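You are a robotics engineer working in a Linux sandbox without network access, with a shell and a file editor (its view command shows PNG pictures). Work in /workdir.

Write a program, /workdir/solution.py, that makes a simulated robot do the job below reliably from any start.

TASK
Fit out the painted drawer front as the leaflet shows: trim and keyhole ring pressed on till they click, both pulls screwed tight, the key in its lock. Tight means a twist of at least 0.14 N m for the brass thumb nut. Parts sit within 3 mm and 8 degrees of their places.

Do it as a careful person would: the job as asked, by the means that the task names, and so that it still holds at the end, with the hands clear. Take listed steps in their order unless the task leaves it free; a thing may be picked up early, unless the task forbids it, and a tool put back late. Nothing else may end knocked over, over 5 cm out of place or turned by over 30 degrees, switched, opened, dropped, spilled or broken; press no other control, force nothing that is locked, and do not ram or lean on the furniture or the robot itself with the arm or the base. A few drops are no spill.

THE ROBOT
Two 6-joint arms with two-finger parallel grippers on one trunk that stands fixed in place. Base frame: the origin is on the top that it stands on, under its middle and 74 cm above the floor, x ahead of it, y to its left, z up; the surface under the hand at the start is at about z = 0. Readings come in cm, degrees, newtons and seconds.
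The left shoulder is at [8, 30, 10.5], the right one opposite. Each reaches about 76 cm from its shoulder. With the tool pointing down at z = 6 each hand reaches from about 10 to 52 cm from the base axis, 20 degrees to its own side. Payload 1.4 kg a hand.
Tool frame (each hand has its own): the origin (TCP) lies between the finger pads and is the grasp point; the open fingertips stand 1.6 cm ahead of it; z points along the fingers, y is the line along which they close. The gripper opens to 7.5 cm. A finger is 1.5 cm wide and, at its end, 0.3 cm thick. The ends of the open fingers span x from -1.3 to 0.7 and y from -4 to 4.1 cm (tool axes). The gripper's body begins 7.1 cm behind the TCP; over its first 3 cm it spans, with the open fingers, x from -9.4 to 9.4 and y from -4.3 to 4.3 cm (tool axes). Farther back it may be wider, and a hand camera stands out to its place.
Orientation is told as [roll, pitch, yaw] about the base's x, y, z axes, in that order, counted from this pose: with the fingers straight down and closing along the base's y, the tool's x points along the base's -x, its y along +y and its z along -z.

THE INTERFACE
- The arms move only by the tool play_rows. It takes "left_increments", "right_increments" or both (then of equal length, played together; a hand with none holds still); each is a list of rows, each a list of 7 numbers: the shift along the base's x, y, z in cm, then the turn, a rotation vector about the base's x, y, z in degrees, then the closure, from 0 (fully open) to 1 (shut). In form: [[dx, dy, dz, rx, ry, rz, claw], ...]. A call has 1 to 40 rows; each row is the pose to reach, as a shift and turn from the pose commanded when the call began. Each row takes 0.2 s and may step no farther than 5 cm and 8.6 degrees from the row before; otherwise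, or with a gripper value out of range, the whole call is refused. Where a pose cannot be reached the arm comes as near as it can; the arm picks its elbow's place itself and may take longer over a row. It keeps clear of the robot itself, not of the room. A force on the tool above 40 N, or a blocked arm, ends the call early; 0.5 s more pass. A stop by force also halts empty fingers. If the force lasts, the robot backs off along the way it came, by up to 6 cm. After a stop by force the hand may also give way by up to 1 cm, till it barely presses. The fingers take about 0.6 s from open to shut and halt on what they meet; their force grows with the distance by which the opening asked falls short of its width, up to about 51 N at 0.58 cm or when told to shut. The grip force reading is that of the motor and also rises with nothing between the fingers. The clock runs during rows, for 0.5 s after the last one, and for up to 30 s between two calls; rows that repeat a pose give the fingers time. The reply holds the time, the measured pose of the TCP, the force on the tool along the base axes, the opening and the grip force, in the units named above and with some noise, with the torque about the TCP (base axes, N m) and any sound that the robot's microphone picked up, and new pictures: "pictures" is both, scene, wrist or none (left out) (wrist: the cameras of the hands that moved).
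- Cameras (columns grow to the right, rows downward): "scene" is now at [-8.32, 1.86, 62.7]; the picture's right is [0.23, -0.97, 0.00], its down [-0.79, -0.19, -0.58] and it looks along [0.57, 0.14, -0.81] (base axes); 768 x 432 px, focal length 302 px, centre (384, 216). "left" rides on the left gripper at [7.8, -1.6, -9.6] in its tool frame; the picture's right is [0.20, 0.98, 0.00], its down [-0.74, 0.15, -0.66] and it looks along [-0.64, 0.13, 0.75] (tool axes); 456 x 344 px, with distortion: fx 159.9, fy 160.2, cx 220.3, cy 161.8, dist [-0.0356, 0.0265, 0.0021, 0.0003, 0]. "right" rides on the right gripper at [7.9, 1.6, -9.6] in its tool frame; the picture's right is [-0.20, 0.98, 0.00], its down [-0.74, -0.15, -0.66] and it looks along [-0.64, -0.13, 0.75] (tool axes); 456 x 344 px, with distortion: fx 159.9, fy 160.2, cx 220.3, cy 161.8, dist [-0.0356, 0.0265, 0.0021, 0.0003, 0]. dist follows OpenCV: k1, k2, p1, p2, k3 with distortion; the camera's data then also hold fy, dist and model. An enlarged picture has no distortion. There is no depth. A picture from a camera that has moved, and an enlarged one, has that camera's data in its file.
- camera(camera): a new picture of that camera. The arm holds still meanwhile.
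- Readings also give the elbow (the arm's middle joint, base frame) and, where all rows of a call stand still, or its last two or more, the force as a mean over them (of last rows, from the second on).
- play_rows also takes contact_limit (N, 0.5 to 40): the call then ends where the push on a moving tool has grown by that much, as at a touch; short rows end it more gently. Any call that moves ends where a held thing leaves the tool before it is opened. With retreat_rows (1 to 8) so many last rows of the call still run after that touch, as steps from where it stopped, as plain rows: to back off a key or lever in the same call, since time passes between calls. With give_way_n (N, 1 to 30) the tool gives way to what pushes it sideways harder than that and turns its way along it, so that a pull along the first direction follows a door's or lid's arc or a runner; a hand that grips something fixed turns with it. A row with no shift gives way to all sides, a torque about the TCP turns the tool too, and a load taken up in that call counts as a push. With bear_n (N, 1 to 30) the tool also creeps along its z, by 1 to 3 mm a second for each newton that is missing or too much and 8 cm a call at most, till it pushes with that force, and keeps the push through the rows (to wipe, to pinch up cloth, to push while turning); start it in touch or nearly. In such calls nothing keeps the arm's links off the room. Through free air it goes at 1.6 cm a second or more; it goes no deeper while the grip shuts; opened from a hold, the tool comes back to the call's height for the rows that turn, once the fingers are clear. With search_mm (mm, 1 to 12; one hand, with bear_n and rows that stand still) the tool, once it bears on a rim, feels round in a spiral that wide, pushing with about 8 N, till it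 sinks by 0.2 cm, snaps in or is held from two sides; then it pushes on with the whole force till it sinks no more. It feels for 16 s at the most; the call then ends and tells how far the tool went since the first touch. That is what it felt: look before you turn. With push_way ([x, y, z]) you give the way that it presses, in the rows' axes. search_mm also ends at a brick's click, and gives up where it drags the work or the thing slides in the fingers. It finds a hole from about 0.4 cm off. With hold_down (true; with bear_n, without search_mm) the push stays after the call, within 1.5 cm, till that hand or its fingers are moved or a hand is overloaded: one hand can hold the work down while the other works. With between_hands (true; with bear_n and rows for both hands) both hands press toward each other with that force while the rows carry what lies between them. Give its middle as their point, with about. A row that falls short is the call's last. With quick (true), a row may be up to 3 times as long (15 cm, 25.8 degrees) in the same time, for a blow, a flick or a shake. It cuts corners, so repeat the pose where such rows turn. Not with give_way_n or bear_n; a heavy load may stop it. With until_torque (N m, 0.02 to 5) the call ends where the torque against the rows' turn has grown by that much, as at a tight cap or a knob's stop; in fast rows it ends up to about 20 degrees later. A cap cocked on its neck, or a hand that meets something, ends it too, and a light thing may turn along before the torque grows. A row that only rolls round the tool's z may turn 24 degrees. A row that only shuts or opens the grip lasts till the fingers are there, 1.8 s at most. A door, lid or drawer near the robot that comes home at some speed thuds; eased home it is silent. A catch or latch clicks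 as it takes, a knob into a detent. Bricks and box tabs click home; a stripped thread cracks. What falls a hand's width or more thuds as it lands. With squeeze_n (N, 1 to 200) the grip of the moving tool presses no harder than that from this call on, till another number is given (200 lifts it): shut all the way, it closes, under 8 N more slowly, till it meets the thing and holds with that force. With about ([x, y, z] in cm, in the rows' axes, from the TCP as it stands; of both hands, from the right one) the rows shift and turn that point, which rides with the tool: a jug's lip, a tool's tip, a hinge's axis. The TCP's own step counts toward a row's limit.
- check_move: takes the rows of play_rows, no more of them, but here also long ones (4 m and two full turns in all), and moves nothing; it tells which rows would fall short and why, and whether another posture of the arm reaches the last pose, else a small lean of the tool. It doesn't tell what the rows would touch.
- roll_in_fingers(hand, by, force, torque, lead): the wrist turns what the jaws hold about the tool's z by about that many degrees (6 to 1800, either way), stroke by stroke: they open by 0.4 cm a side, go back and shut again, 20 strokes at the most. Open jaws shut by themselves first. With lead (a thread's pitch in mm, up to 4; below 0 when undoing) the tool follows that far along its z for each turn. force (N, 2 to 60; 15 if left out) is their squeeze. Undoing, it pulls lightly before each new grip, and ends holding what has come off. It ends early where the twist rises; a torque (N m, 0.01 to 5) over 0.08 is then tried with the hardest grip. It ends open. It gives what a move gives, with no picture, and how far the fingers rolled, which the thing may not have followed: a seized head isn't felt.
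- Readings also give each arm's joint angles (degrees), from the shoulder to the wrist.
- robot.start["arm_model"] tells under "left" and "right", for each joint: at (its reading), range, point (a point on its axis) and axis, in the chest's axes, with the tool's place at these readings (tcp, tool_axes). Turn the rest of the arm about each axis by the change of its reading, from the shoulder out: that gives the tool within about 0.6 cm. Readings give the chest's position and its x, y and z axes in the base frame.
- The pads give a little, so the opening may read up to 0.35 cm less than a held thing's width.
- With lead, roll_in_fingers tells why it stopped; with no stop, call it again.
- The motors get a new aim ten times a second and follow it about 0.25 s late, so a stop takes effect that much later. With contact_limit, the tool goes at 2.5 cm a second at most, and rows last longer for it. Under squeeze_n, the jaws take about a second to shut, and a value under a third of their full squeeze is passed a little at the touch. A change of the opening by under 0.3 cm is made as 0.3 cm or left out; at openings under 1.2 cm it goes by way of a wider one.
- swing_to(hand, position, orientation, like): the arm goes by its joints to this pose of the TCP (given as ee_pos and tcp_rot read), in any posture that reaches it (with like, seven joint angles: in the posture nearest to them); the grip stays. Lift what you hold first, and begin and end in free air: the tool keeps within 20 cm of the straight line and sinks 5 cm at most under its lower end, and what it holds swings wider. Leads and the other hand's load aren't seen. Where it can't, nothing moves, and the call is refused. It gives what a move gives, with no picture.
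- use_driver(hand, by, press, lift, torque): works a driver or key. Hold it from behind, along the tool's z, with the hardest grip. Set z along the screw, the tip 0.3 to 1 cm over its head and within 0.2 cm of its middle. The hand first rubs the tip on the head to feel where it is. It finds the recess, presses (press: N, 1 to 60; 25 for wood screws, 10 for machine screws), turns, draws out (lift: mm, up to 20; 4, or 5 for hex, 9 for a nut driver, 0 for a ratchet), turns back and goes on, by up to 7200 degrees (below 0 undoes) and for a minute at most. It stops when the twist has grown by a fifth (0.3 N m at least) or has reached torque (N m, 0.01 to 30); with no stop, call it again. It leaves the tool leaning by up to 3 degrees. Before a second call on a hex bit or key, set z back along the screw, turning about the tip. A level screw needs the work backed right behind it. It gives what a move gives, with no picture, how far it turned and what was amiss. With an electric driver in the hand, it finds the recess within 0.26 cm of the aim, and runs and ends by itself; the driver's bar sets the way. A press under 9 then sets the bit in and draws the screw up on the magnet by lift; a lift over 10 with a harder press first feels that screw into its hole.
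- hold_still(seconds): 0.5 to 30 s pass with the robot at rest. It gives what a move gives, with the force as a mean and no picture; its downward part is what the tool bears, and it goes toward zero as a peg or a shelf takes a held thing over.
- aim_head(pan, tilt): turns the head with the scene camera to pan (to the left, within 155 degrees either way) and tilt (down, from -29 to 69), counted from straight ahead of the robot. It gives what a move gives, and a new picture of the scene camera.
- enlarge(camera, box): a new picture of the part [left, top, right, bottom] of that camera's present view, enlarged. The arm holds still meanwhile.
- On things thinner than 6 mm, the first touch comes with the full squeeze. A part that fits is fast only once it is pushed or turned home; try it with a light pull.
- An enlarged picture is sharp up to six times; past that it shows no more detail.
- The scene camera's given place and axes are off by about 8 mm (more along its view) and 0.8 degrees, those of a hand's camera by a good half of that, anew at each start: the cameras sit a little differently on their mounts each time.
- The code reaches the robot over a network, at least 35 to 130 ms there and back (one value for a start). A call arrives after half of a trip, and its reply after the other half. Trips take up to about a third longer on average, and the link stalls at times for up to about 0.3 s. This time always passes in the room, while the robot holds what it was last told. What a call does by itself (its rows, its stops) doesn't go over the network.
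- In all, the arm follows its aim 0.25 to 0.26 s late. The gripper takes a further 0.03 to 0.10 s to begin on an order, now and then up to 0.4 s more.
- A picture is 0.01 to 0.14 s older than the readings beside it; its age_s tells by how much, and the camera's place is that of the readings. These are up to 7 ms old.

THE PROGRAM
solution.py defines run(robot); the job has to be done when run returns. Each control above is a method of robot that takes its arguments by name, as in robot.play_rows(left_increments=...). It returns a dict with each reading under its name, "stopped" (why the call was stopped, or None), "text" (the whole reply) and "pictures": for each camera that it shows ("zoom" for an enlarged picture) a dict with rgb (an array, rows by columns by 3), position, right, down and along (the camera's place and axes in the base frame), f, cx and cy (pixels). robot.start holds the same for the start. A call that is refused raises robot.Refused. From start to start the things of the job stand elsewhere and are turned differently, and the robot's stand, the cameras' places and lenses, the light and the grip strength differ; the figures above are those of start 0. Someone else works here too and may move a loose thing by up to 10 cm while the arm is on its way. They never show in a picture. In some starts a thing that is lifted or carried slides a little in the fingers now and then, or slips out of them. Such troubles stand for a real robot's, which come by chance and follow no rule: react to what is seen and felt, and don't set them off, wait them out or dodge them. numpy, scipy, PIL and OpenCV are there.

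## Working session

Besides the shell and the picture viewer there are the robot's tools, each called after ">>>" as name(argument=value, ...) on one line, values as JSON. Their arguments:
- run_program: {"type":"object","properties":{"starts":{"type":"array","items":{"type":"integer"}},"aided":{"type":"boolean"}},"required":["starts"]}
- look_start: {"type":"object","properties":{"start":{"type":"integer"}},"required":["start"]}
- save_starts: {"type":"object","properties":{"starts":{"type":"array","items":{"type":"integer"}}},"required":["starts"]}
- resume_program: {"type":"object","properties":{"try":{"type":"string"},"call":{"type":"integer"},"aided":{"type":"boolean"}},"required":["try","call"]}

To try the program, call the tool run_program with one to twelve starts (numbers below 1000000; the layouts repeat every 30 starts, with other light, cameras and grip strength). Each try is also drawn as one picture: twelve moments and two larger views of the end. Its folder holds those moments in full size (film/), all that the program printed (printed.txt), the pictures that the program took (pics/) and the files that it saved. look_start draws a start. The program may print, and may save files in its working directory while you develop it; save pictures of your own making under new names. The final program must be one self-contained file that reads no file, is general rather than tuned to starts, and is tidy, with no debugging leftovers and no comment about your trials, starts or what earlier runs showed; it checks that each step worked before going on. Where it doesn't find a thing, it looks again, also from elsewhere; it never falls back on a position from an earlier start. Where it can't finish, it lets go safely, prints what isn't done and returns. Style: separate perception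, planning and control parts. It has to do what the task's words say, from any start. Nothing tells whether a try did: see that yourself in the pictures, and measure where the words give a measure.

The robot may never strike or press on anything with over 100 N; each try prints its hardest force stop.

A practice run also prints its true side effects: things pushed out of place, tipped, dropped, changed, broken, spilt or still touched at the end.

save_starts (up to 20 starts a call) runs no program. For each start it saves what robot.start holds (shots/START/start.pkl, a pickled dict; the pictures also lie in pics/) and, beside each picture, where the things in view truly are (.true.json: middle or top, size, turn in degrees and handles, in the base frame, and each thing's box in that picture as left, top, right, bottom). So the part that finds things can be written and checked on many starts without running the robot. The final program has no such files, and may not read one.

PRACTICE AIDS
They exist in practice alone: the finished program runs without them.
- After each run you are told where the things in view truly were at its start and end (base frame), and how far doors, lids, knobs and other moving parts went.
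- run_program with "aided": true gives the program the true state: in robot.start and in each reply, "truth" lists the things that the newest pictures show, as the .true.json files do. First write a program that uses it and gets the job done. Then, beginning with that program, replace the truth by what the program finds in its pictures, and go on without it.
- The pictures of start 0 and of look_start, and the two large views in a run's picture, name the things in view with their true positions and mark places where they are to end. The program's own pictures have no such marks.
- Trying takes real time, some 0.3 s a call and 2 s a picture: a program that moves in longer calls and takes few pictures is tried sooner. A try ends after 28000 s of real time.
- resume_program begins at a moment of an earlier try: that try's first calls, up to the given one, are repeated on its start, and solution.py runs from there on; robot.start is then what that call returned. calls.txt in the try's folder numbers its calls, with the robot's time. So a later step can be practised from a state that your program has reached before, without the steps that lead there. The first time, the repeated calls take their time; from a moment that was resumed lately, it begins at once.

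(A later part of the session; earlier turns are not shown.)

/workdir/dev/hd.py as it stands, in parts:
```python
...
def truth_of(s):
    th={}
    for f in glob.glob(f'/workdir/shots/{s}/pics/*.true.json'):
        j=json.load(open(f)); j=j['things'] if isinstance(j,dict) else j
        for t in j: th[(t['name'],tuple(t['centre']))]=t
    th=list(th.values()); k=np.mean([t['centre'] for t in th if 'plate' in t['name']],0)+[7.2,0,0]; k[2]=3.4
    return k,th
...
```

```bash
cd /workdir && cat > /tmp/b.py <<'E'
import sys; sys.path.insert(0,'/workdir/dev')
from hd import *
for s in (8,0,5,11,17):
    k,th=truth_of(s); print(s,k.round(1))
    for t in sorted(th,key=lambda t:t['name']): print('   ',t['name'][-14:],(np.array(t['centre'])-k).round(1).tolist(),t['yaw'],t['tilt'], {a:b for a,b in t.items() if a not in('name','centre','yaw','tilt','box')} if s==8 else '')
E
python3 /tmp/b.py | cut -c1-200; ls shots/8/pics; cat /tmp/a.py
```

```text
8 [29.2  2.   3.4]
    ass back plate [-7.2, 34.5, -0.5] -90.0 0 {'size': [12.0, 3.8, 1.4], 'foot_top_z': [2.2, 3.7]}
    ass back plate [-7.2, -34.5, -0.5] -90.0 0 {'size': [12.0, 3.8, 1.4], 'foot_top_z': [2.2, 3.7]}
    rass bail pull [-1.1, 33.5, -1.2] -90.0 0 {'size': [8.7, 5.9, 1.6], 'foot_top_z': [1.4, 3.0]}
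    rass bail pull [-1.1, -33.5, -1.2] -90.0 0 {'size': [8.7, 5.9, 1.6], 'foot_top_z': [1.4, 3.0]}
    rass thumb nut [21.0, 43.3, -2.2] 27.0 0 {'size': [2.2, 2.2, 2.4], 'foot_top_z': [0.0, 2.4]}
    corner rosette [19.3, 25.0, -1.3] -90.0 0 {'size': [3.4, 3.4, 1.4], 'foot_top_z': [1.4, 2.9]}
    corner rosette [20.1, 31.5, -1.3] -90.0 0 {'size': [3.4, 3.4, 1.4], 'foot_top_z': [1.4, 2.9]}
    corner rosette [19.3, -25.0, -1.3] -90.0 0 {'size': [3.4, 3.4, 1.4], 'foot_top_z': [1.4, 2.9]}
    corner rosette [20.1, -31.5, -1.3] -90.0 0 {'size': [3.4, 3.4, 1.4], 'foot_top_z': [1.4, 2.9]}
    drawer key [20.3, -38.5, 0.9] -90.0 0 {'size': [2.4, 0.5, 5.8], 'foot_top_z': [1.4, 7.2]}
    ft carved leaf [8.1, 38.5, -1.4] -90.0 0 {'size': [4.1, 6.7, 1.3], 'foot_top_z': [1.4, 2.7]}
    long moulding [14.6, 0.0, -1.3] -90.0 0 {'size': [40.0, 1.6, 1.4], 'foot_top_z': [1.4, 2.8]}
    long moulding [19.4, 0.0, -1.3] -90.0 0 {'size': [40.0, 1.6, 1.4], 'foot_top_z': [1.4, 2.8]}
    ht carved leaf [8.1, -38.5, -1.4] -90.0 0 {'size': [4.1, 6.7, 1.3], 'foot_top_z': [1.4, 2.7]}
    short moulding [10.8, 29.0, -1.3] -90.0 0 {'size': [1.6, 10.0, 1.4], 'foot_top_z': [1.4, 2.8]}
    short moulding [10.8, -29.0, -1.3] -90.0 0 {'size': [1.6, 10.0, 1.4], 'foot_top_z': [1.4, 2.8]}
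0 [29.2  2.   3.4]
    ass back plate [-7.2, 34.5, -0.5] -90.0 0 
    ass back plate [-7.2, -34.5, -0.5] -90.0 0 
    rass bail pull [-1.1, 33.5, -1.2] -90.0 0 
    rass bail pull [-1.1, -33.5, -1.2] -90.0 0 
    rass thumb nut [15.3, 33.5, -0.8] 90.0 0 
    rass thumb nut [-1.3, 44.6, -2.3] 173.0 90 
    corner rosette [13.7, 23.6, -1.3] 111.0 0 
    corner rosette [20.1, 31.5, -1.3] -90.0 0 
    corner rosette [14.8, -26.0, -1.3] 53.0 0 
    drawer key [20.3, -38.5, 0.9] -90.0 0 
    ft carved leaf [6.4, 37.8, -1.4] 154.0 0 
    long moulding [14.6, 0.0, -1.3] -90.0 0 
    long moulding [19.4, 0.0, -1.3] -90.0 0 
    ht carved leaf [8.9, -40.1, -1.4] -33.0 0 
    short moulding [10.8, 29.0, -1.3] -90.0 0 
    short moulding [-14.6, -22.5, -2.7] -170.0 0 
5 [ 29.2 -18.    3.4]
    ass back plate [-7.2, 34.5, -0.5] -90.0 0 
    ass back plate [-7.2, -34.5, -0.5] -90.0 0 
    rass bail pull [-1.1, 33.5, -1.2] -90.0 0 
    rass bail pull [-1.1, -33.5, -1.2] -90.0 0 
    rass thumb nut [24.9, 44.6, -2.3] -164.0 90 
    rass thumb nut [0.6, 43.4, -2.2] 51.0 0 
    corner rosette [19.3, 25.0, -1.3] -90.0 0 
    corner rosette [20.1, 31.5, -1.3] -90.0 0 
    corner rosette [19.3, -25.0, -1.3] -90.0 0 
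    drawer key [20.3, -38.5, 0.9] -90.0 0 
    ft carved leaf [8.1, 38.5, -1.4] -90.0 0 
    long moulding [14.6, 0.0, -1.3] -90.0 0 
    long moulding [19.4, 0.0, -1.3] -90.0 0 
    ht carved leaf [8.6, -40.4, -1.4] 29.0 0 
    short moulding [10.8, 29.0, -1.3] -90.0 0 
    short moulding [-13.8, -36.7, -2.0] 146.0 12 
11 [29.2 17.   3.4]
    ass back plate [-7.2, 34.5, -0.5] -90.0 0 
    ass back plate [-7.2, -34.5, -0.5] -90.0 0 
    rass bail pull [-1.1, 33.5, -1.2] -90.0 0 
    rass bail pull [-1.1, -33.5, -1.2] -90.0 0 
    rass thumb nut [27.6, 43.1, -2.5] -91.0 120 
    rass thumb nut [15.1, 43.3, -2.2] -10.0 0 
    corner rosette [26.9, 25.8, -2.7] 139.0 180 
    corner rosette [20.1, 31.5, -1.3] -90.0 0 
    corner rosette [18.8, -23.6, -1.3] 125.0 0 
    drawer key [20.3, -38.5, 0.9] -90.0 0 
    ft carved leaf [8.1, 38.5, -1.4] -90.0 0 
    long moulding [14.6, 0.0, -1.3] -90.0 0 
    long moulding [19.4, 0.0, -1.3] -90.0 0 
    ht carved leaf [7.6, -39.9, -1.4] 153.0 0 
    short moulding [10.8, 29.0, -1.3] -90.0 0 
    short moulding [9.7, -28.8, -1.3] 67.0 0 
17 [29.2 22.   3.4]
    ass back plate [-7.2, 34.5, -0.5] -90.0 0 
    ass back plate [-7.2, -34.5, -0.5] -90.0 0 
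    rass bail pull [-1.1, 33.5, -1.2] -90.0 0 
    rass bail pull [-1.1, -33.5, -1.2] -90.0 0 
    rass thumb nut [22.5, 44.5, -2.3] -180.0 90 
    rass thumb nut [11.2, 33.3, -0.8] 68.0 0 
    corner rosette [21.4, 26.3, -1.3] 171.0 0 
    corner rosette [21.7, 32.0, -1.3] -75.0 0 
    corner rosette [19.3, -25.0, -1.3] -90.0 0 
    drawer key [20.3, -38.5, 0.9] -90.0 0 
    ft carved leaf [8.1, 38.5, -1.4] -90.0 0 
    long moulding [14.6, 0.0, -1.3] -90.0 0 
    long moulding [20.3, 1.9, -1.3] 96.0 0 
    ht carved leaf [8.1, -38.5, -1.4] -90.0 0 
    short moulding [10.8, 29.0, -1.3] -90.0 0 
    short moulding [-16.7, -30.1, -2.7] 94.0 0 
000_left.json
000_left.png
000_left.true.json
000_right.json
000_right.png
000_right.true.json
000_scene.json
000_scene.png
000_scene.true.json
import sys; sys.path.insert(0,'dev')
from hd import *
ims=[]
for s in [int(a) for a in sys.argv[1:]]:
    v,L,o=mosaic16(s); k,th=truth_of(s)
    for p in [L[0][2]['pictures']['scene']]+[o['pictures']['scene'] for n,_,o in L if n=='aim_head']:
        t=time.time(); f=find_kit(mkview(p)); print('kit',(f.pose[:3,3]-k).round(2),'yaw %.1f m %.2f'%(yaw_of(f.pose),f.match),'%.1fs'%(time.time()-t))
    v.pose=inverse(f.pose)@v.pose
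    f=fit_shape([v],KIT,np.eye(4),spread(.5,.5),[9,6,4,3,2]); v.pose=inverse(f.pose)@v.pose
    t=time.time(); b=Bench(); F=Finder(v,[(KIT,np.eye(4))],b.relief()); t1=time.time()-t
    od=F.odds.copy(); op=F.open.copy()
    kinds=[q for q in LEAFLET_ORDER if q is not KEY]; things=F.search(kinds); ch=assign(things,{q:len(q.seats) for q in kinds}); print(s,'time',t1,time.time()-t,len(things),len(ch))
    for T in things:
        print('  *' if any(x in ch for x in T) else '   ',T[0].fit.pose[:3,3].round(1),' | '.join(f'{x.kind.name[:7]} t{tilt_of(x.fit.pose):.0f} y{yaw_of(x.fit.pose):.0f} a{x.area:.1f} m{x.fit.match:.2f} q{x.quality:.2f}' for x in T[:4]))
    im=dots(v,[(KIT,np.eye(4))]+[(x.kind.shape,x.fit.pose) for x in ch],range(1,len(ch)+1),(255,0,255),1.5)
    e=(np.clip(od[[0,2,1]].transpose(1,2,0),0,1)*255*np.where(op,1,.4)[...,None]).astype('u1'); e[~op]+=np.uint8(40)
    c=F.clutter(); cl=cv2.resize(((c.heights+3.4)*10).astype('u1')[::-1,::-1],None,fx=.7,fy=.7)
    save(im,f'f{s}'); ims+=[e,np.dstack([cl]*3)]
mont(ims,'pics/o.png',2)
```

View /workdir/start0/pics/000_scene.png

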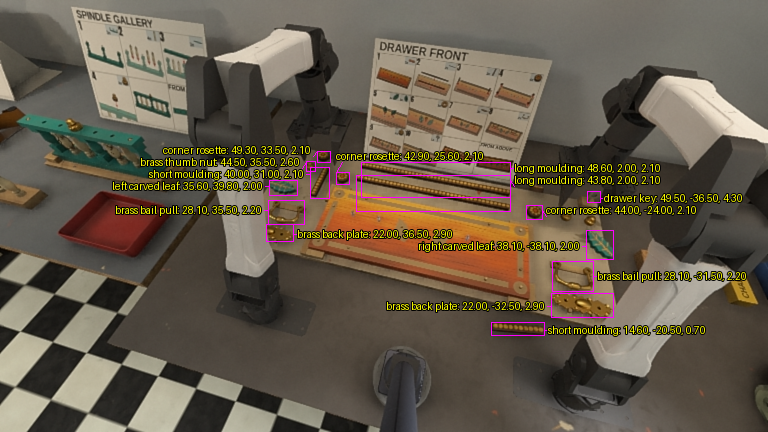

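```bash
cd /workdir && ls runs; cut -c1-170 runs/012_*/printed.txt | grep -v "^  look\|^  fix\|truth" | head -90
```

```text
002_start1
003_start0
004_start0
005_start8
006_start12
007_start12
008_start12
009_start12
010_start12
011_start12
012_start12
013_start12
014_start12
015_start12
016_start0
016_start1
016_start2
016_start3
016_start4
016_start5
016_start6
016_start7
017_start12
mount [  8.493  -1.601 -10.359] 0.8134180212881588
mount [ 7.992  1.762 -8.499] 0.865043844795556
plan 0.7989638501564219 0.7352431342799665 seat turn 0 grasp yaw -90 lean 6 [-0.    0.21  1.76] 0.03s
PICK long moulding
  at [-0.04 -0.02 -0.21 -0.02  0.03  0.03]
  gap 1.52 51.0 []
  held [ 0.01  0.01 -0.01 -0.   -0.01 -0.  ] m0.84 dH [-0.05 -0.02  0.    0.02  0.11 -0.02] m0.89 err [14.53 -0.05 -2.  ]
  gap 1.52 []
  held [-0.02 -0.05 -0.01  0.05 -0.09  0.04] m0.85 dH [-0.   -0.   -0.01  0.08 -0.09  0.01] m0.90 err [14.56  0.08  0.1 ]
PLACE
  held [ 0.    0.05  0.01  0.06 -0.05 -0.03] m0.84 dH [-0.04  0.06  0.07  0.54  0.42  0.1 ] m0.81 err [ 0.01 -0.04  2.17  0.21  0.3   0.11]
  held [ 0.02  0.02 -0.02  0.04 -0.05  0.1 ] m0.80 dH [ 0.04 -0.01 -0.01 -0.16 -2.29 -0.01] m0.83 err [-0.01  0.05  0.79  0.25 -2.44  0.12]
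    [-0.09  0.03  0.58  0.24 -2.53  0.13] F [0.8 0.7 0.8] gap 1.52 ["stopped in row 3 (left hand): the force on the tool changed by as much as was asked; the commanded po
  held [ 0.02  0.   -0.04 -0.02  0.03  0.  ] m0.80 dH [-0.    0.    0.   -0.09  0.29  0.03] m0.84 err [-0.07  0.03  0.54  0.13 -2.21  0.16]
  bear 4
    [-0.05  0.01  0.12  0.03 -2.3   0.26] F [ 2.  -0.9  3.8] gap 1.52 []
  held [-0.    0.    0.04  0.   -0.04 -0.03] m0.80 dH [-0.02 -0.03 -0.02  0.22  2.05 -0.12] m0.83 err [-0.07 -0.01  0.14  0.25 -0.29  0.12]
  bear 8
    [-0.09 -0.05  0.1  -0.06 -0.58  0.04] F [ 0.8 -0.6  7. ] gap 1.52 []
  held [ 0.03  0.03  0.03  0.01 -0.03  0.08] m0.81 dH [-0.01 -0.01 -0.01  0.08  0.77 -0.07] m0.85 err [-0.07 -0.03  0.12  0.03  0.15  0.05]
  bear 14
    [-0.05 -0.04 -0.03 -0.5  -0.52  0.1 ] F [ 0.4  1.7 11.6] gap 1.52 ['heard: snap']
  held [ 0.03  0.01  0.05 -0.02 -0.08  0.  ] m0.79 dH [-0.01 -0.02 -0.03  0.38  1.33 -0.12] m0.90 err [-0.03 -0.06 -0.02 -0.13  0.74 -0.01]
  bear 22
    [-0.04 -0.09 -0.08 -0.25  0.36  0.12] F [-0.5  0.  19. ] gap 1.52 []
  held [ 0.01  0.03  0.05 -0.01 -0.01 -0.02] m0.79 dH [-0.    0.02  0.02  0.17  0.38 -0.13] m0.90 err [-0.03 -0.05 -0.01 -0.08  0.73 -0.02]
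  bear 30
    [-0.09 -0.12 -0.1  -0.41  0.05  0.14] F [-1.2  1.9 27. ] gap 1.55 []
  held [ 0.06  0.07  0.1   0.04 -0.16  0.05] m0.79 dH [-0.   -0.01 -0.01  0.26  0.37 -0.19] m0.93 err [-0.02 -0.06 -0.01 -0.11  0.26 -0.  ]
  open [-2.7  2.3 26.1] []
  RESULT [-0.02 -0.07 -0.01 -0.14  0.83 -0.11] [([7.06, 0.0, 0.76], -90.0, 0), ([10.76, 29.0, -1.24], -90.0, 0), ([19.36, 0.0, -1.24], -90.0, 0), ([-12.24, -29.4, -2.64],
plan 0.0038630195351298325 0.00016767270560130344 seat turn 0 grasp yaw -90 lean 0 [-0.   0.1  1.7] 0.03s
PICK short moulding
  at [ 0.03  0.16 -0.18 -0.18 -0.11 -0.01]
  gap 1.52 51.4 []
  held [ 0.01  0.02  0.01 -0.03 -0.03  0.04] m0.86 dH [-0.05  0.16 -0.09 -0.3   0.09 -0.01] m0.85 err [10.79 29.16 -1.99]
  gap 1.52 []
  held [ 0.1  -0.01 -0.01 -0.1  -0.28  0.02] m0.90 dH [-0.02 -0.01 -0.    0.4   0.14  0.02] m0.85 err [10.87 29.15 -0.02]
PLACE
  held [-0.   -0.03 -0.01 -0.05  0.13  0.09] m0.87 dH [-0.01 -0.    0.04  0.73  0.3  -0.05] m0.85 err [ 0.01 -0.05  2.06  0.57 -0.14  0.03]
  held [-0.02  0.   -0.02  0.06  0.09 -0.05] m0.86 dH [ 0.07  0.   -0.08 -1.05 -0.56 -0.11] m0.81 err [ 0.06 -0.    0.81 -0.49 -0.83 -0.14]
  held [ 0.01 -0.04  0.02 -0.08 -0.03  0.  ] m0.85 dH [ 0.01 -0.   -0.01 -0.17 -0.01  0.01] m0.80 err [-0.01  0.08  0.64 -0.41  0.2  -0.03]
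  held [ 0.04  0.02 -0.01 -0.   -0.08  0.11] m0.85 dH [ 0.01  0.01 -0.01 -0.03 -0.07  0.04] m0.79 err [-0.02  0.09  0.79 -0.13  0.15  0.03]
    [ 0.03 -0.03  0.07 -0.22  0.05  0.02] F [ 0.2  0.4 -0.4] gap 1.52 ["stopped in row 8 (left hand): the force on the tool changed by as much as was asked; the commanded
  held [ 0.    0.03  0.01  0.03 -0.02  0.04] m0.86 dH [-0.   -0.01  0.01 -0.02 -0.01 -0.06] m0.78 err [ 0.03 -0.01  0.09 -0.21  0.02  0.  ]
  bear 4
    [ 0.06 -0.01  0.03 -0.21 -0.08  0.1 ] F [ 0.1 -0.7  5.3] gap 1.52 []
  held [-0.01 -0.    0.   -0.01  0.04 -0.06] m0.85 dH [-0.01 -0.    0.01  0.02  0.19  0.02] m0.78 err [ 0.03 -0.01  0.05 -0.19  0.15  0.06]
  bear 8
    [ 0.03 -0.01  0.02 -0.19  0.15  0.06] F [1.7 0.6 8.6] gap 1.52 []
  held [-0.    0.    0.01 -0.01  0.   -0.02] m0.86 dH [ 0.01 -0.    0.   -0.05  0.04 -0.01] m0.79 err [ 0.04 -0.01  0.03 -0.25  0.19  0.03]
  bear 14
    [ 0.06  0.02 -0.02 -0.24  0.08  0.03] F [ 2.2 -0.2 14.9] gap 1.52 []
  held [-0.01 -0.02  0.01 -0.02  0.   -0.02] m0.86 dH [-0.01 -0.01  0.01 -0.13  0.26  0.02] m0.78 err [ 0.04 -0.01  0.   -0.39  0.35  0.03]
  bear 22
    [ 0.1  -0.01 -0.16 -0.39  0.05  0.03] F [ 2.7  0.7 21.3] gap 1.52 ['heard: snap']
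  held [-0.02 -0.01  0.05 -0.05  0.    0.02] m0.85 dH [-0.03  0.    0.04 -0.66  1.21 -0.01] m0.79 err [ 0.05 -0.01 -0.07 -1.11  1.25  0.05]
  bear 30
    [-0.15  0.05 -0.3  -1.2   0.95  0.13] F [ 1.   0.3 30. ] gap 1.52 []
  held [ 0.03  0.01  0.04  0.16 -0.11  0.16] m0.22 dH [-0.   -0.01  0.    0.11  0.89  0.01] m0.79 err [-0.11  0.05 -0.25 -0.94  1.72  0.31]
  open [-0.3 -0.3 28.2] []
  RESULT [ 0.06 -0.01 -0.06 -0.86  1.14  0.08] [([7.06, 0.0, 0.76], -90.0, 0), ([-0.04, 22.1, 0.76], -90.0, 0), ([19.36, 0.0, -1.24], -90.0, 0), ([-12.24, -29.4, -2.64], 
plan 1.1294179307635352 0.057807409670121795 seat turn 0 grasp yaw 45 lean 0 [-0.07 -0.07  1.7 ] 0.06s
PICK rosette
  at [ 0.1  -0.   -0.1  -0.2   0.03 -0.07]
  gap 3.2 51.0 []
  held [-0.   -0.02  0.   -0.03  0.01 -0.06] m0.89 dH [ 0.06 -0.03  0.    0.27  0.09  0.14] m0.75 err [19.3  24.97 -1.98]
  gap 3.2 []
  held [ 0.05  0.01 -0.02 -0.11 -0.08  0.07] m0.91 dH [-0.   -0.01  0.01 -0.49  0.12 -0.08] m0.76 err [19.3  24.93  0.09]
PLACE
  held [ 0.03  0.01  0.01 -0.18  0.03  0.06] m0.76 dH [ 0.   -0.    0.01 -0.81  0.57  0.17] m0.76 err [ 0.06 -0.03  2.13 -0.92 -0.22  0.25]
  held [ 0.    0.   -0.03 -0.03  0.11  0.05] m0.72 dH [ 0.01  0.   -0.   -0.16 -0.12 -0.24] m0.71 err [-0.04 -0.06  0.96 -0.42  0.26 -0.12]
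  held [-0.01 -0.01 -0.01 -0.04  0.07  0.  ] m0.72 dH [-0.    0.01 -0.01  0.16 -0.06 -0.08] m0.70 err [ 0.05 -0.05  0.78  0.2   0.19  0.02]
  held [-0.03 -0.03 -0.03  0.05  0.11 -0.08] m0.71 dH [ 0.   -0.01  0.01 -0.03  0.02  0.11] m0.72 err [-0.12 -0.04  0.65  0.08  0.17  0.13]
    [-0.05 -0.06  0.14  0.1  -0.27  0.12] F [0.7 0.3 0.8] gap 3.2 ["stopped in row 6 (left hand): the force on the tool changed by as much as was asked; the commanded pos
  held [ 0.04  0.01  0.02  0.01 -0.06  0.01] m0.71 dH [ 0.    0.02 -0.   -0.2   0.3   0.01] m0.74 err [-0.01 -0.04  0.16 -0.09 -0.03  0.13]
  bear 4
    [ 0.02 -0.03  0.11 -0.16 -0.1   0.22] F [ 1.1 -1.   4.2] gap 3.2 []
  held [-0.01 -0.01  0.01  0.02  0.03 -0.06] m0.71 dH [ 0.    0.02 -0.01  0.23  0.03  0.1 ] m0.74 err [ 0.01 -0.02  0.1   0.09 -0.03  0.26]
  bear 8
    [ 0.02 -0.04 -0.07  0.1  -0.18  0.16] F [2.1 0.9 9.1] gap 3.2 ['heard: snap']
  held [ 0.01  0.03  0.02  0.01 -0.01  0.09] m0.71 dH [-0.01 -0.   -0.   -0.61  0.71 -0.09] m0.69 err [ 0.02 -0.01 -0.05 -0.49  0.51  0.17]
  bear 14
    [ 0.04  0.04 -0.1  -0.71  0.01  0.24] F [ 1.5 -0.6 13.2] gap 3.2 []
  held [-0.   -0.03  0.04 -0.04 -0.02 -0.07] m0.71 dH [-0.01 -0.01  0.    0.45  0.42 -0.05] m0.70 err [ 0.02  0.   -0.06 -0.29  0.41  0.12]
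  bear 22
    [ 0.02  0.01 -0.13 -0.71 -0.16 -0.02] F [ 0.2  1.6 19.4] gap 3.2 []
  held [ 0.02 -0.01  0.05 -0.08 -0.06  0.05] m0.72 dH [-0.02 -0.    0.03  0.14  0.87 -0.06] m0.68 err [ 0.02 -0.01 -0.05 -0.65  0.65 -0.03]
  bear 30
    [-0.13  0.   -0.28 -1.06  0.51  0.03] F [ 1.3  1.5 29.1] gap 3.23 []
```

```bash
cd /workdir && cat runs/017_*/solution.py | head -70; cut -c1-190 runs/017_*/printed.txt | tail -60
```

```text
import sys
sys.path.insert(0,'/workdir/dev')
from exp2 import *
def run(robot):
    L0=load(13)[0][2]; W13=loadW(13)
    rob=Rec(robot); link=Link(rob); link.start=link.readings=L0; link.base=make_pose(position=(-29.2,-2,-3.4))
    a=Arm(link,'left'); a.mount=inverse(W13[0]['tool'])@W13[0]['views'][0].pose
    a.call('hold_still',seconds=.5); a.closure=0
    seat=NUT.seats[1]; scen=Shape(KIT.pieces+moved(PLATE.shape.pieces,PLATE.seats[0])+moved(BAIL.shape.pieces,BAIL.seats[0]))
    def nutz():
        v=[a.view(),a.view(around(NUT.shape,seat))]; b=a.pose(); f=a.locate(v,scen,in_hand=[(NUT.shape,inverse(b)@raised(seat,z))])
        F=fit_shape(v,NUT.shape,raised(seat,z),spread(np.array([.03,.03,.2]),.3),[14,9,6,4,3,2],behind=[(scen,np.eye(4))],in_front=[(gripper_shape(a.gap()),a.pose())])
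        tr=[(t['centre'],t['yaw']) for t in rob.log[-1][2].get('truth',[]) if 'nut' in t['name'] and t['centre'][2]>4]
        print('  look',step_between(b,a.pose()).round(2),'m%.2f'%f.match,'nut',(F.pose[:3,3]-seat[:3,3]).round(2),'m%.2f'%F.match,tr); return F.pose[2,3]-seat[2,3]
    z=.2
    try:
        fix(a,scen=scen); z=nutz()
        def G(yaw): 
            R=rotation(yaw*Z_AXIS)@FINGERS_DOWN; return make_pose(R,seat[:3,3]+[0,0,z+.65]-R@[0,0,1.05])
        yaws=np.arange(-180,181,5.); ok=a.linkage.slack(a.errors.angles_for(np.array([G(y) for y in yaws])))>0; print(yaws[ok]); hi,lo=yaws[ok].max(),yaws[ok].min()
        def roll(y0,y1,per,lead,**k):
            n=int(np.ceil(abs(y1-y0)/per)); r0=a.reading()
            ps=[a.errors.reading_for(G(y)) for y in np.linspace(y0,y1,n+1)[1:]]
            st=[np.zeros(6)]*lead+[step_between(r0,p) for p in ps]
            t=link.readings['t']; r=a.play(st,quick=True,**k)
            print('roll',y0,y1,'dt %.1f wall %.1f'%(r['t']-t,r['_wall']),'err',step_between(G(y1),a.pose()).round(2),'F',a.force().round(1),'M',a.read('moment'),a.gap(),a.read('grasp_force'),heard(r)); return r
        now=lambda: yaw_of(a.pose()@make_pose(FINGERS_DOWN))
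        a.closure=1-3.4/7.5; roll(now(),hi,20,2); z=nutz()
        for i in range(6):
            a.closure=1-(2.2-.2)/7.5; r=roll(hi,lo,18,2,until_torque=.2)
            if r['stopped']: break
            a.closure=1-3.4/7.5
            if i==0: a.set_gap(3.4); z=nutz()
            roll(lo,hi,24,2); z=nutz()
        print('STOP',len(rob.log)); a.set_gap(3.4); z=nutz(); roll(now(),hi,24,0); z=nutz(); a.set_gap(0)
        for i in range(14):
            r=a.play([np.array([0,0,0,0,0,-3.])]); print(round(now(),1),a.read('moment'),a.force().round(1),a.gap(),heard(r))
            if i in (4,8): nutz()
        a.set_gap(3.4); nutz()
    finally: rob.save()
  fix left [-0.35 -0.26 -0.22 -1.72 -0.73  1.76] match 0.84 813
  look [-0.02  0.01  0.04  0.04  0.01 -0.02] m0.64 nut [-0.03  0.01  0.3 ] m0.80 [([30.7, 18.7, 5.9], 117.0)]
[-145. -140. -135. -130. -125. -120. -115. -110. -105. -100.  -95.  -90.  -85.  -80.  -75.  -70.  -65.  -60.  -55.  -50.  -45.  -40.  -35.  -30.  -25.  -20.  -15.  -10.
   -5.    0.    5.   10.   15.   20.   25.   30.   35.   40.   45.   50.   55.   60.   65.   70.   75.   80.   85.   90.   95.]
roll -119.94112725227681 95.0 dt 3.9 wall 3.1 err [ 0.02  0.19 -0.06  0.11  0.07 -0.16] F [1.8 0.3 0.1] M [-0.03, -0.02, 0.01] 3.38 0.0 []
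  look [ 0.12  0.03  0.17 -1.11 -0.18  0.39] m0.76 nut [-0.04 -0.04  0.25] m0.86 [([30.7, 18.7, 5.9], 117.0)]
roll 95.0 -145.0 dt 4.3 wall 19.1 err [-0.13 -0.19  0.13  0.34  0.04  0.57] F [-0.1 -1.8  1.5] M [-0.06, -0.01, 0.05] 2.1 6.6 []
  look [-0.06 -0.03  0.03  0.33 -0.26 -0.2 ] m0.72 nut [-0.01  0.    0.27] m0.84 [([30.8, 18.7, 5.8], -123.0)]
roll -145.0 95.0 dt 3.4 wall 3.5 err [ 0.22  0.21  0.   -0.54  0.32 -0.01] F [ 2.1 -0.1 -0.5] M [0.07, 0.03, -0.04] 3.4 0.0 []
  look [-0.04 -0.13  0.02 -0.35 -0.08  0.05] m0.77 nut [-0.04 -0.04  0.19] m0.86 [([30.8, 18.7, 5.8], -123.0)]
roll 95.0 -145.0 dt 4.4 wall 20.1 err [ 0.02 -0.08  0.07  0.65  0.08  0.43] F [ 0.9 -0.9  1.5] M [-0.07, 0.02, 0.03] 2.15 7.0 []
roll -145.0 95.0 dt 3.2 wall 4.9 err [ 0.06 -0.01 -0.11 -0.13  0.24 -0.58] F [1.7 0.3 0.4] M [0.05, 0.01, -0.05] 3.45 0.0 []
  look [ 0.02 -0.05  0.06 -0.25 -0.29  0.1 ] m0.76 nut [-0.05 -0.04  0.12] m0.87 [([30.8, 18.7, 5.8], 0.0)]
roll 95.0 -145.0 dt 4.5 wall 21.1 err [ 0.12 -0.02 -0.01  0.11  0.17  0.53] F [ 3.1 -0.9  0.5] M [0.04, 0.05, 0.02] 2.15 10.7 []
roll -145.0 95.0 dt 3.3 wall 4.6 err [-0.14  0.09  0.02 -0.05 -0.34 -0.76] F [ 0.8 -0.3  0.8] M [0.0, 0.02, -0.03] 3.45 0.0 []
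  look [-0.03 -0.04  0.03 -0.38 -0.14  0.22] m0.76 nut [-0.05 -0.04  0.05] m0.87 [([30.9, 18.7, 5.7], 121.0)]
roll 95.0 -145.0 dt 6.6 wall 38.4 err [-0.01 -0.06  0.03  0.08 -0.05  1.08] F [1.4 0.1 1.8] M [-0.01, -0.03, 0.07] 2.1 10.9 []
roll -145.0 95.0 dt 3.2 wall 6.1 err [-0.01  0.01 -0.01 -0.21 -0.3  -1.32] F [ 0.5 -0.7  0.6] M [0.0, 0.02, -0.02] 3.4 0.0 []
  look [ 0.02 -0.06  0.03 -0.22 -0.06  0.07] m0.76 nut [-0.04 -0.03  0.03] m0.83 [([30.8, 18.7, 5.7], 65.0)]
roll 95.0 -145.0 dt 6.3 wall 34.5 err [ 0.14 -0.01  0.03 -0.16 -0.46  1.19] F [ 0.1 -0.2  1.6] M [-0.01, -0.02, 0.05] 2.12 6.1 []
roll -145.0 95.0 dt 3.2 wall 6.7 err [-0.1   0.22 -0.05  0.37 -0.45 -0.9 ] F [ 0.3  0.1 -0.1] M [-0.01, -0.03, -0.05] 3.42 0.1 []
  look [ 0.03 -0.11  0.03 -0.22 -0.15 -0.05] m0.76 nut [-0.04 -0.02  0.02] m0.84 [([30.8, 18.7, 5.7], 65.0)]
roll 95.0 -145.0 dt 6.4 wall 39.1 err [ 0.07 -0.09  0.05 -0.05 -0.14  0.88] F [ 0.2 -0.7  1. ] M [-0.05, -0.02, 0.06] 2.1 10.7 []
roll -145.0 95.0 dt 3.2 wall 7.4 err [-0.14 -0.07 -0.03 -0.09 -0.11 -1.31] F [ 2.2 -0.6  0.5] M [-0.03, -0.04, -0.05] 3.4 0.0 []
  look [ 0.05  0.    0.02 -0.22 -0.04  0.15] m0.77 nut [-0.04 -0.03  0.03] m0.85 [([30.8, 18.7, 5.7], 64.0)]
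STOP 35
  look [-0.02 -0.03  0.01 -0.02 -0.05 -0.04] m0.77 nut [-0.05 -0.04  0.03] m0.84 [([30.8, 18.7, 5.7], 64.0)]
roll 93.90245945700102 95.0 dt 1.1 wall 1.0 err [-0.1   0.12 -0.06 -0.07  0.08  0.41] F [-1.8 -0.1 -1.9] M [-0.01, -0.03, -0.03] 3.4 0.1 []
  look [ 0.01 -0.07  0.    0.01 -0.14 -0.23] m0.78 nut [-0.04 -0.03  0.03] m0.85 [([30.8, 18.7, 5.7], 64.0)]
93.4 [-0.03, 0.14, 0.13] [ 1.4  0.5 -0.5] 2.05 []
90.4 [0.0, 0.08, 0.18] [1.1 0.7 0. ] 2.05 []
87.8 [-0.03, 0.12, 0.09] [ 0.3 -0.7 -0.7] 2.05 []
84.5 [0.0, 0.14, 0.11] [ 0.7 -0.2  0. ] 2.02 []
81.9 [-0.03, 0.14, 0.06] [ 0.9 -0.6 -0.2] 2.02 []
  look [ 0.02  0.02  0.   -0.06  0.08  0.03] m0.75 nut [-0.02 -0.01  0.01] m0.87 [([30.8, 18.7, 5.7], 62.0)]
79.0 [0.05, 0.15, 0.1] [ 1.1 -0.7  1.2] 2.02 []
76.0 [0.05, 0.12, 0.14] [-0.6  0.2 -0.1] 2.02 []
73.5 [0.06, 0.24, 0.16] [ 0.2 -0.3  0.2] 2.02 []
71.0 [0.06, 0.34, 0.25] [ 1.5 -1.9  0.6] 2.02 []
  look [ 0.03  0.02  0.01 -0.15  0.14  0.13] m0.79 nut [-0.02 -0.02  0.02] m0.87 [([30.8, 18.7, 5.7], 55.0)]
68.1 [-0.1, -0.04, 0.39] [-2.   0.7  0.7] 2.02 []
65.5 [0.08, 0.32, 0.3] [ 1.2 -0.9  0.8] 2.02 []
63.0 [0.11, 0.34, 0.37] [ 1.5 -1.4  1. ] 2.05 []
60.1 [0.07, 0.27, 0.36] [ 0.9 -0.6  2. ] 2.05 []
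57.0 [0.12, 0.32, 0.31] [ 0.4 -0.4 -0.2] 2.08 []
  look [ 0.02  0.02  0.03 -0.02  0.07  0.07] m0.79 nut [-0.02 -0.01  0.  ] m0.88 [([30.8, 18.7, 5.7], 48.0)]
```

```bash
cd /workdir && cut -c1-150 runs/014_*/printed.txt | grep -v "truth" | head -75; cat runs/016_start0/solution.py | head -50
```

```text
302.4 [31.07, 18.98, 6.91] [-3.1, 0.4, -123.9] [-0.01, -0.01, 0.01] None ['fingers rolled: 266.0', 'strokes: 3'] ['stopped', 'text', 't', 'chest posit
[{'name': 'brass thumb nut', 'centre': [31.0, 49.4, 1.0], 'size': [2.2, 2.2, 2.4], 'yaw': -166.0, 'tilt': 120, 'foot_top_z': [-0.7, 2.6]}, {'name': 'b
370.1 [31.11, 19.09, 7.0] [-2.6, 0.3, -128.4] [-0.02, 0.01, 0.01] None ['fingers rolled: 181.0', 'strokes: 3'] ['stopped', 'text', 't', 'chest positio
[{'name': 'brass thumb nut', 'centre': [31.0, 49.4, 1.0], 'size': [2.2, 2.2, 2.4], 'yaw': -166.0, 'tilt': 120, 'foot_top_z': [-0.7, 2.6]}, {'name': 'b
453.7 [31.02, 19.08, 7.31] [-2.1, 0.6, -124.2] [-0.03, 0.03, 0.01] None ['fingers rolled: 377.0', 'strokes: 4'] ['stopped', 'text', 't', 'chest positi
[{'name': 'brass thumb nut', 'centre': [31.0, 49.4, 1.0], 'size': [2.2, 2.2, 2.4], 'yaw': -166.0, 'tilt': 120, 'foot_top_z': [-0.7, 2.6]}, {'name': 'b
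520.6 [31.35, 19.31, 6.94] [-1.5, 1.0, -121.7] [-0.02, 0.01, 0.01] None ['fingers rolled: 181.0', 'strokes: 3'] ['stopped', 'text', 't', 'chest positi
[{'name': 'brass thumb nut', 'centre': [31.0, 49.4, 1.0], 'size': [2.2, 2.2, 2.4], 'yaw': -166.0, 'tilt': 120, 'foot_top_z': [-0.7, 2.6]}, {'name': 'b
import sys
sys.path.insert(0,'/workdir/dev')
from exp2 import *
def run(robot):
    t0=time.time(); print('wall start',t0)
    rob,link,L,R=setup(robot)
    try:
        W=Exp(rob,L,R); W.park(L); W.park(R)
        r=link.call('aim_head',pan=0,tilt=58)
        k=-link.base[:3,3]
        r=link.call('aim_head',pan=float(np.degrees(np.arctan2(k[1],k[0]+8))),tilt=56); p=r['pictures']['scene']; print(p['rgb'].shape,p['f'],'dist' in p)
        v=view_of(p,link.base@camera_pose(p))
        for xs in ((-24,6),(2,34)):
            for ys in ((-58,-17),(-21,21),(17,58)):
                pts=np.array([(x,y,-2) for x in xs for y in ys]); link.picture('scene',box_round(v.project(pts),v.size,128))
        for a,g in ((L,1),(R,-1)):
            y=np.clip(g*14,g*30-k[1]-25,g*30-k[1]+25)
            goto(a,down(3,np.clip(y,-16,16),9)); f=a.calibrate(KIT); print('mount',a.mount[:3,3],f.match); fix(a)
            for x,y,z in ((2,g*34,17),):
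                best=min(((a.linkage.slack(a.errors.angles_for(down(x,y,z,roll,lean)))<3)*100+abs(roll)/30+abs(lean)/10,roll,lean) for roll in range(-60,61,15) for lean in range(-40,11,5))
                W.goto(a,down(x,y,z,*best[1:])); vs=fix(a)
                for box in ((0,20,240,200),(216,20,456,200),(100,100,356,293)): vs.append(view_of(link.picture(a.side,box),vs[0].pose))
                W.note('survey',vs,tool=a.pose(),gap=a.gap(),side=a.side)
            W.park(a)
    finally: rob.save(); pickle.dump(W.log,open('W.pkl','wb')); print('wall',time.time()-t0,'robot',link.readings['t'])
```

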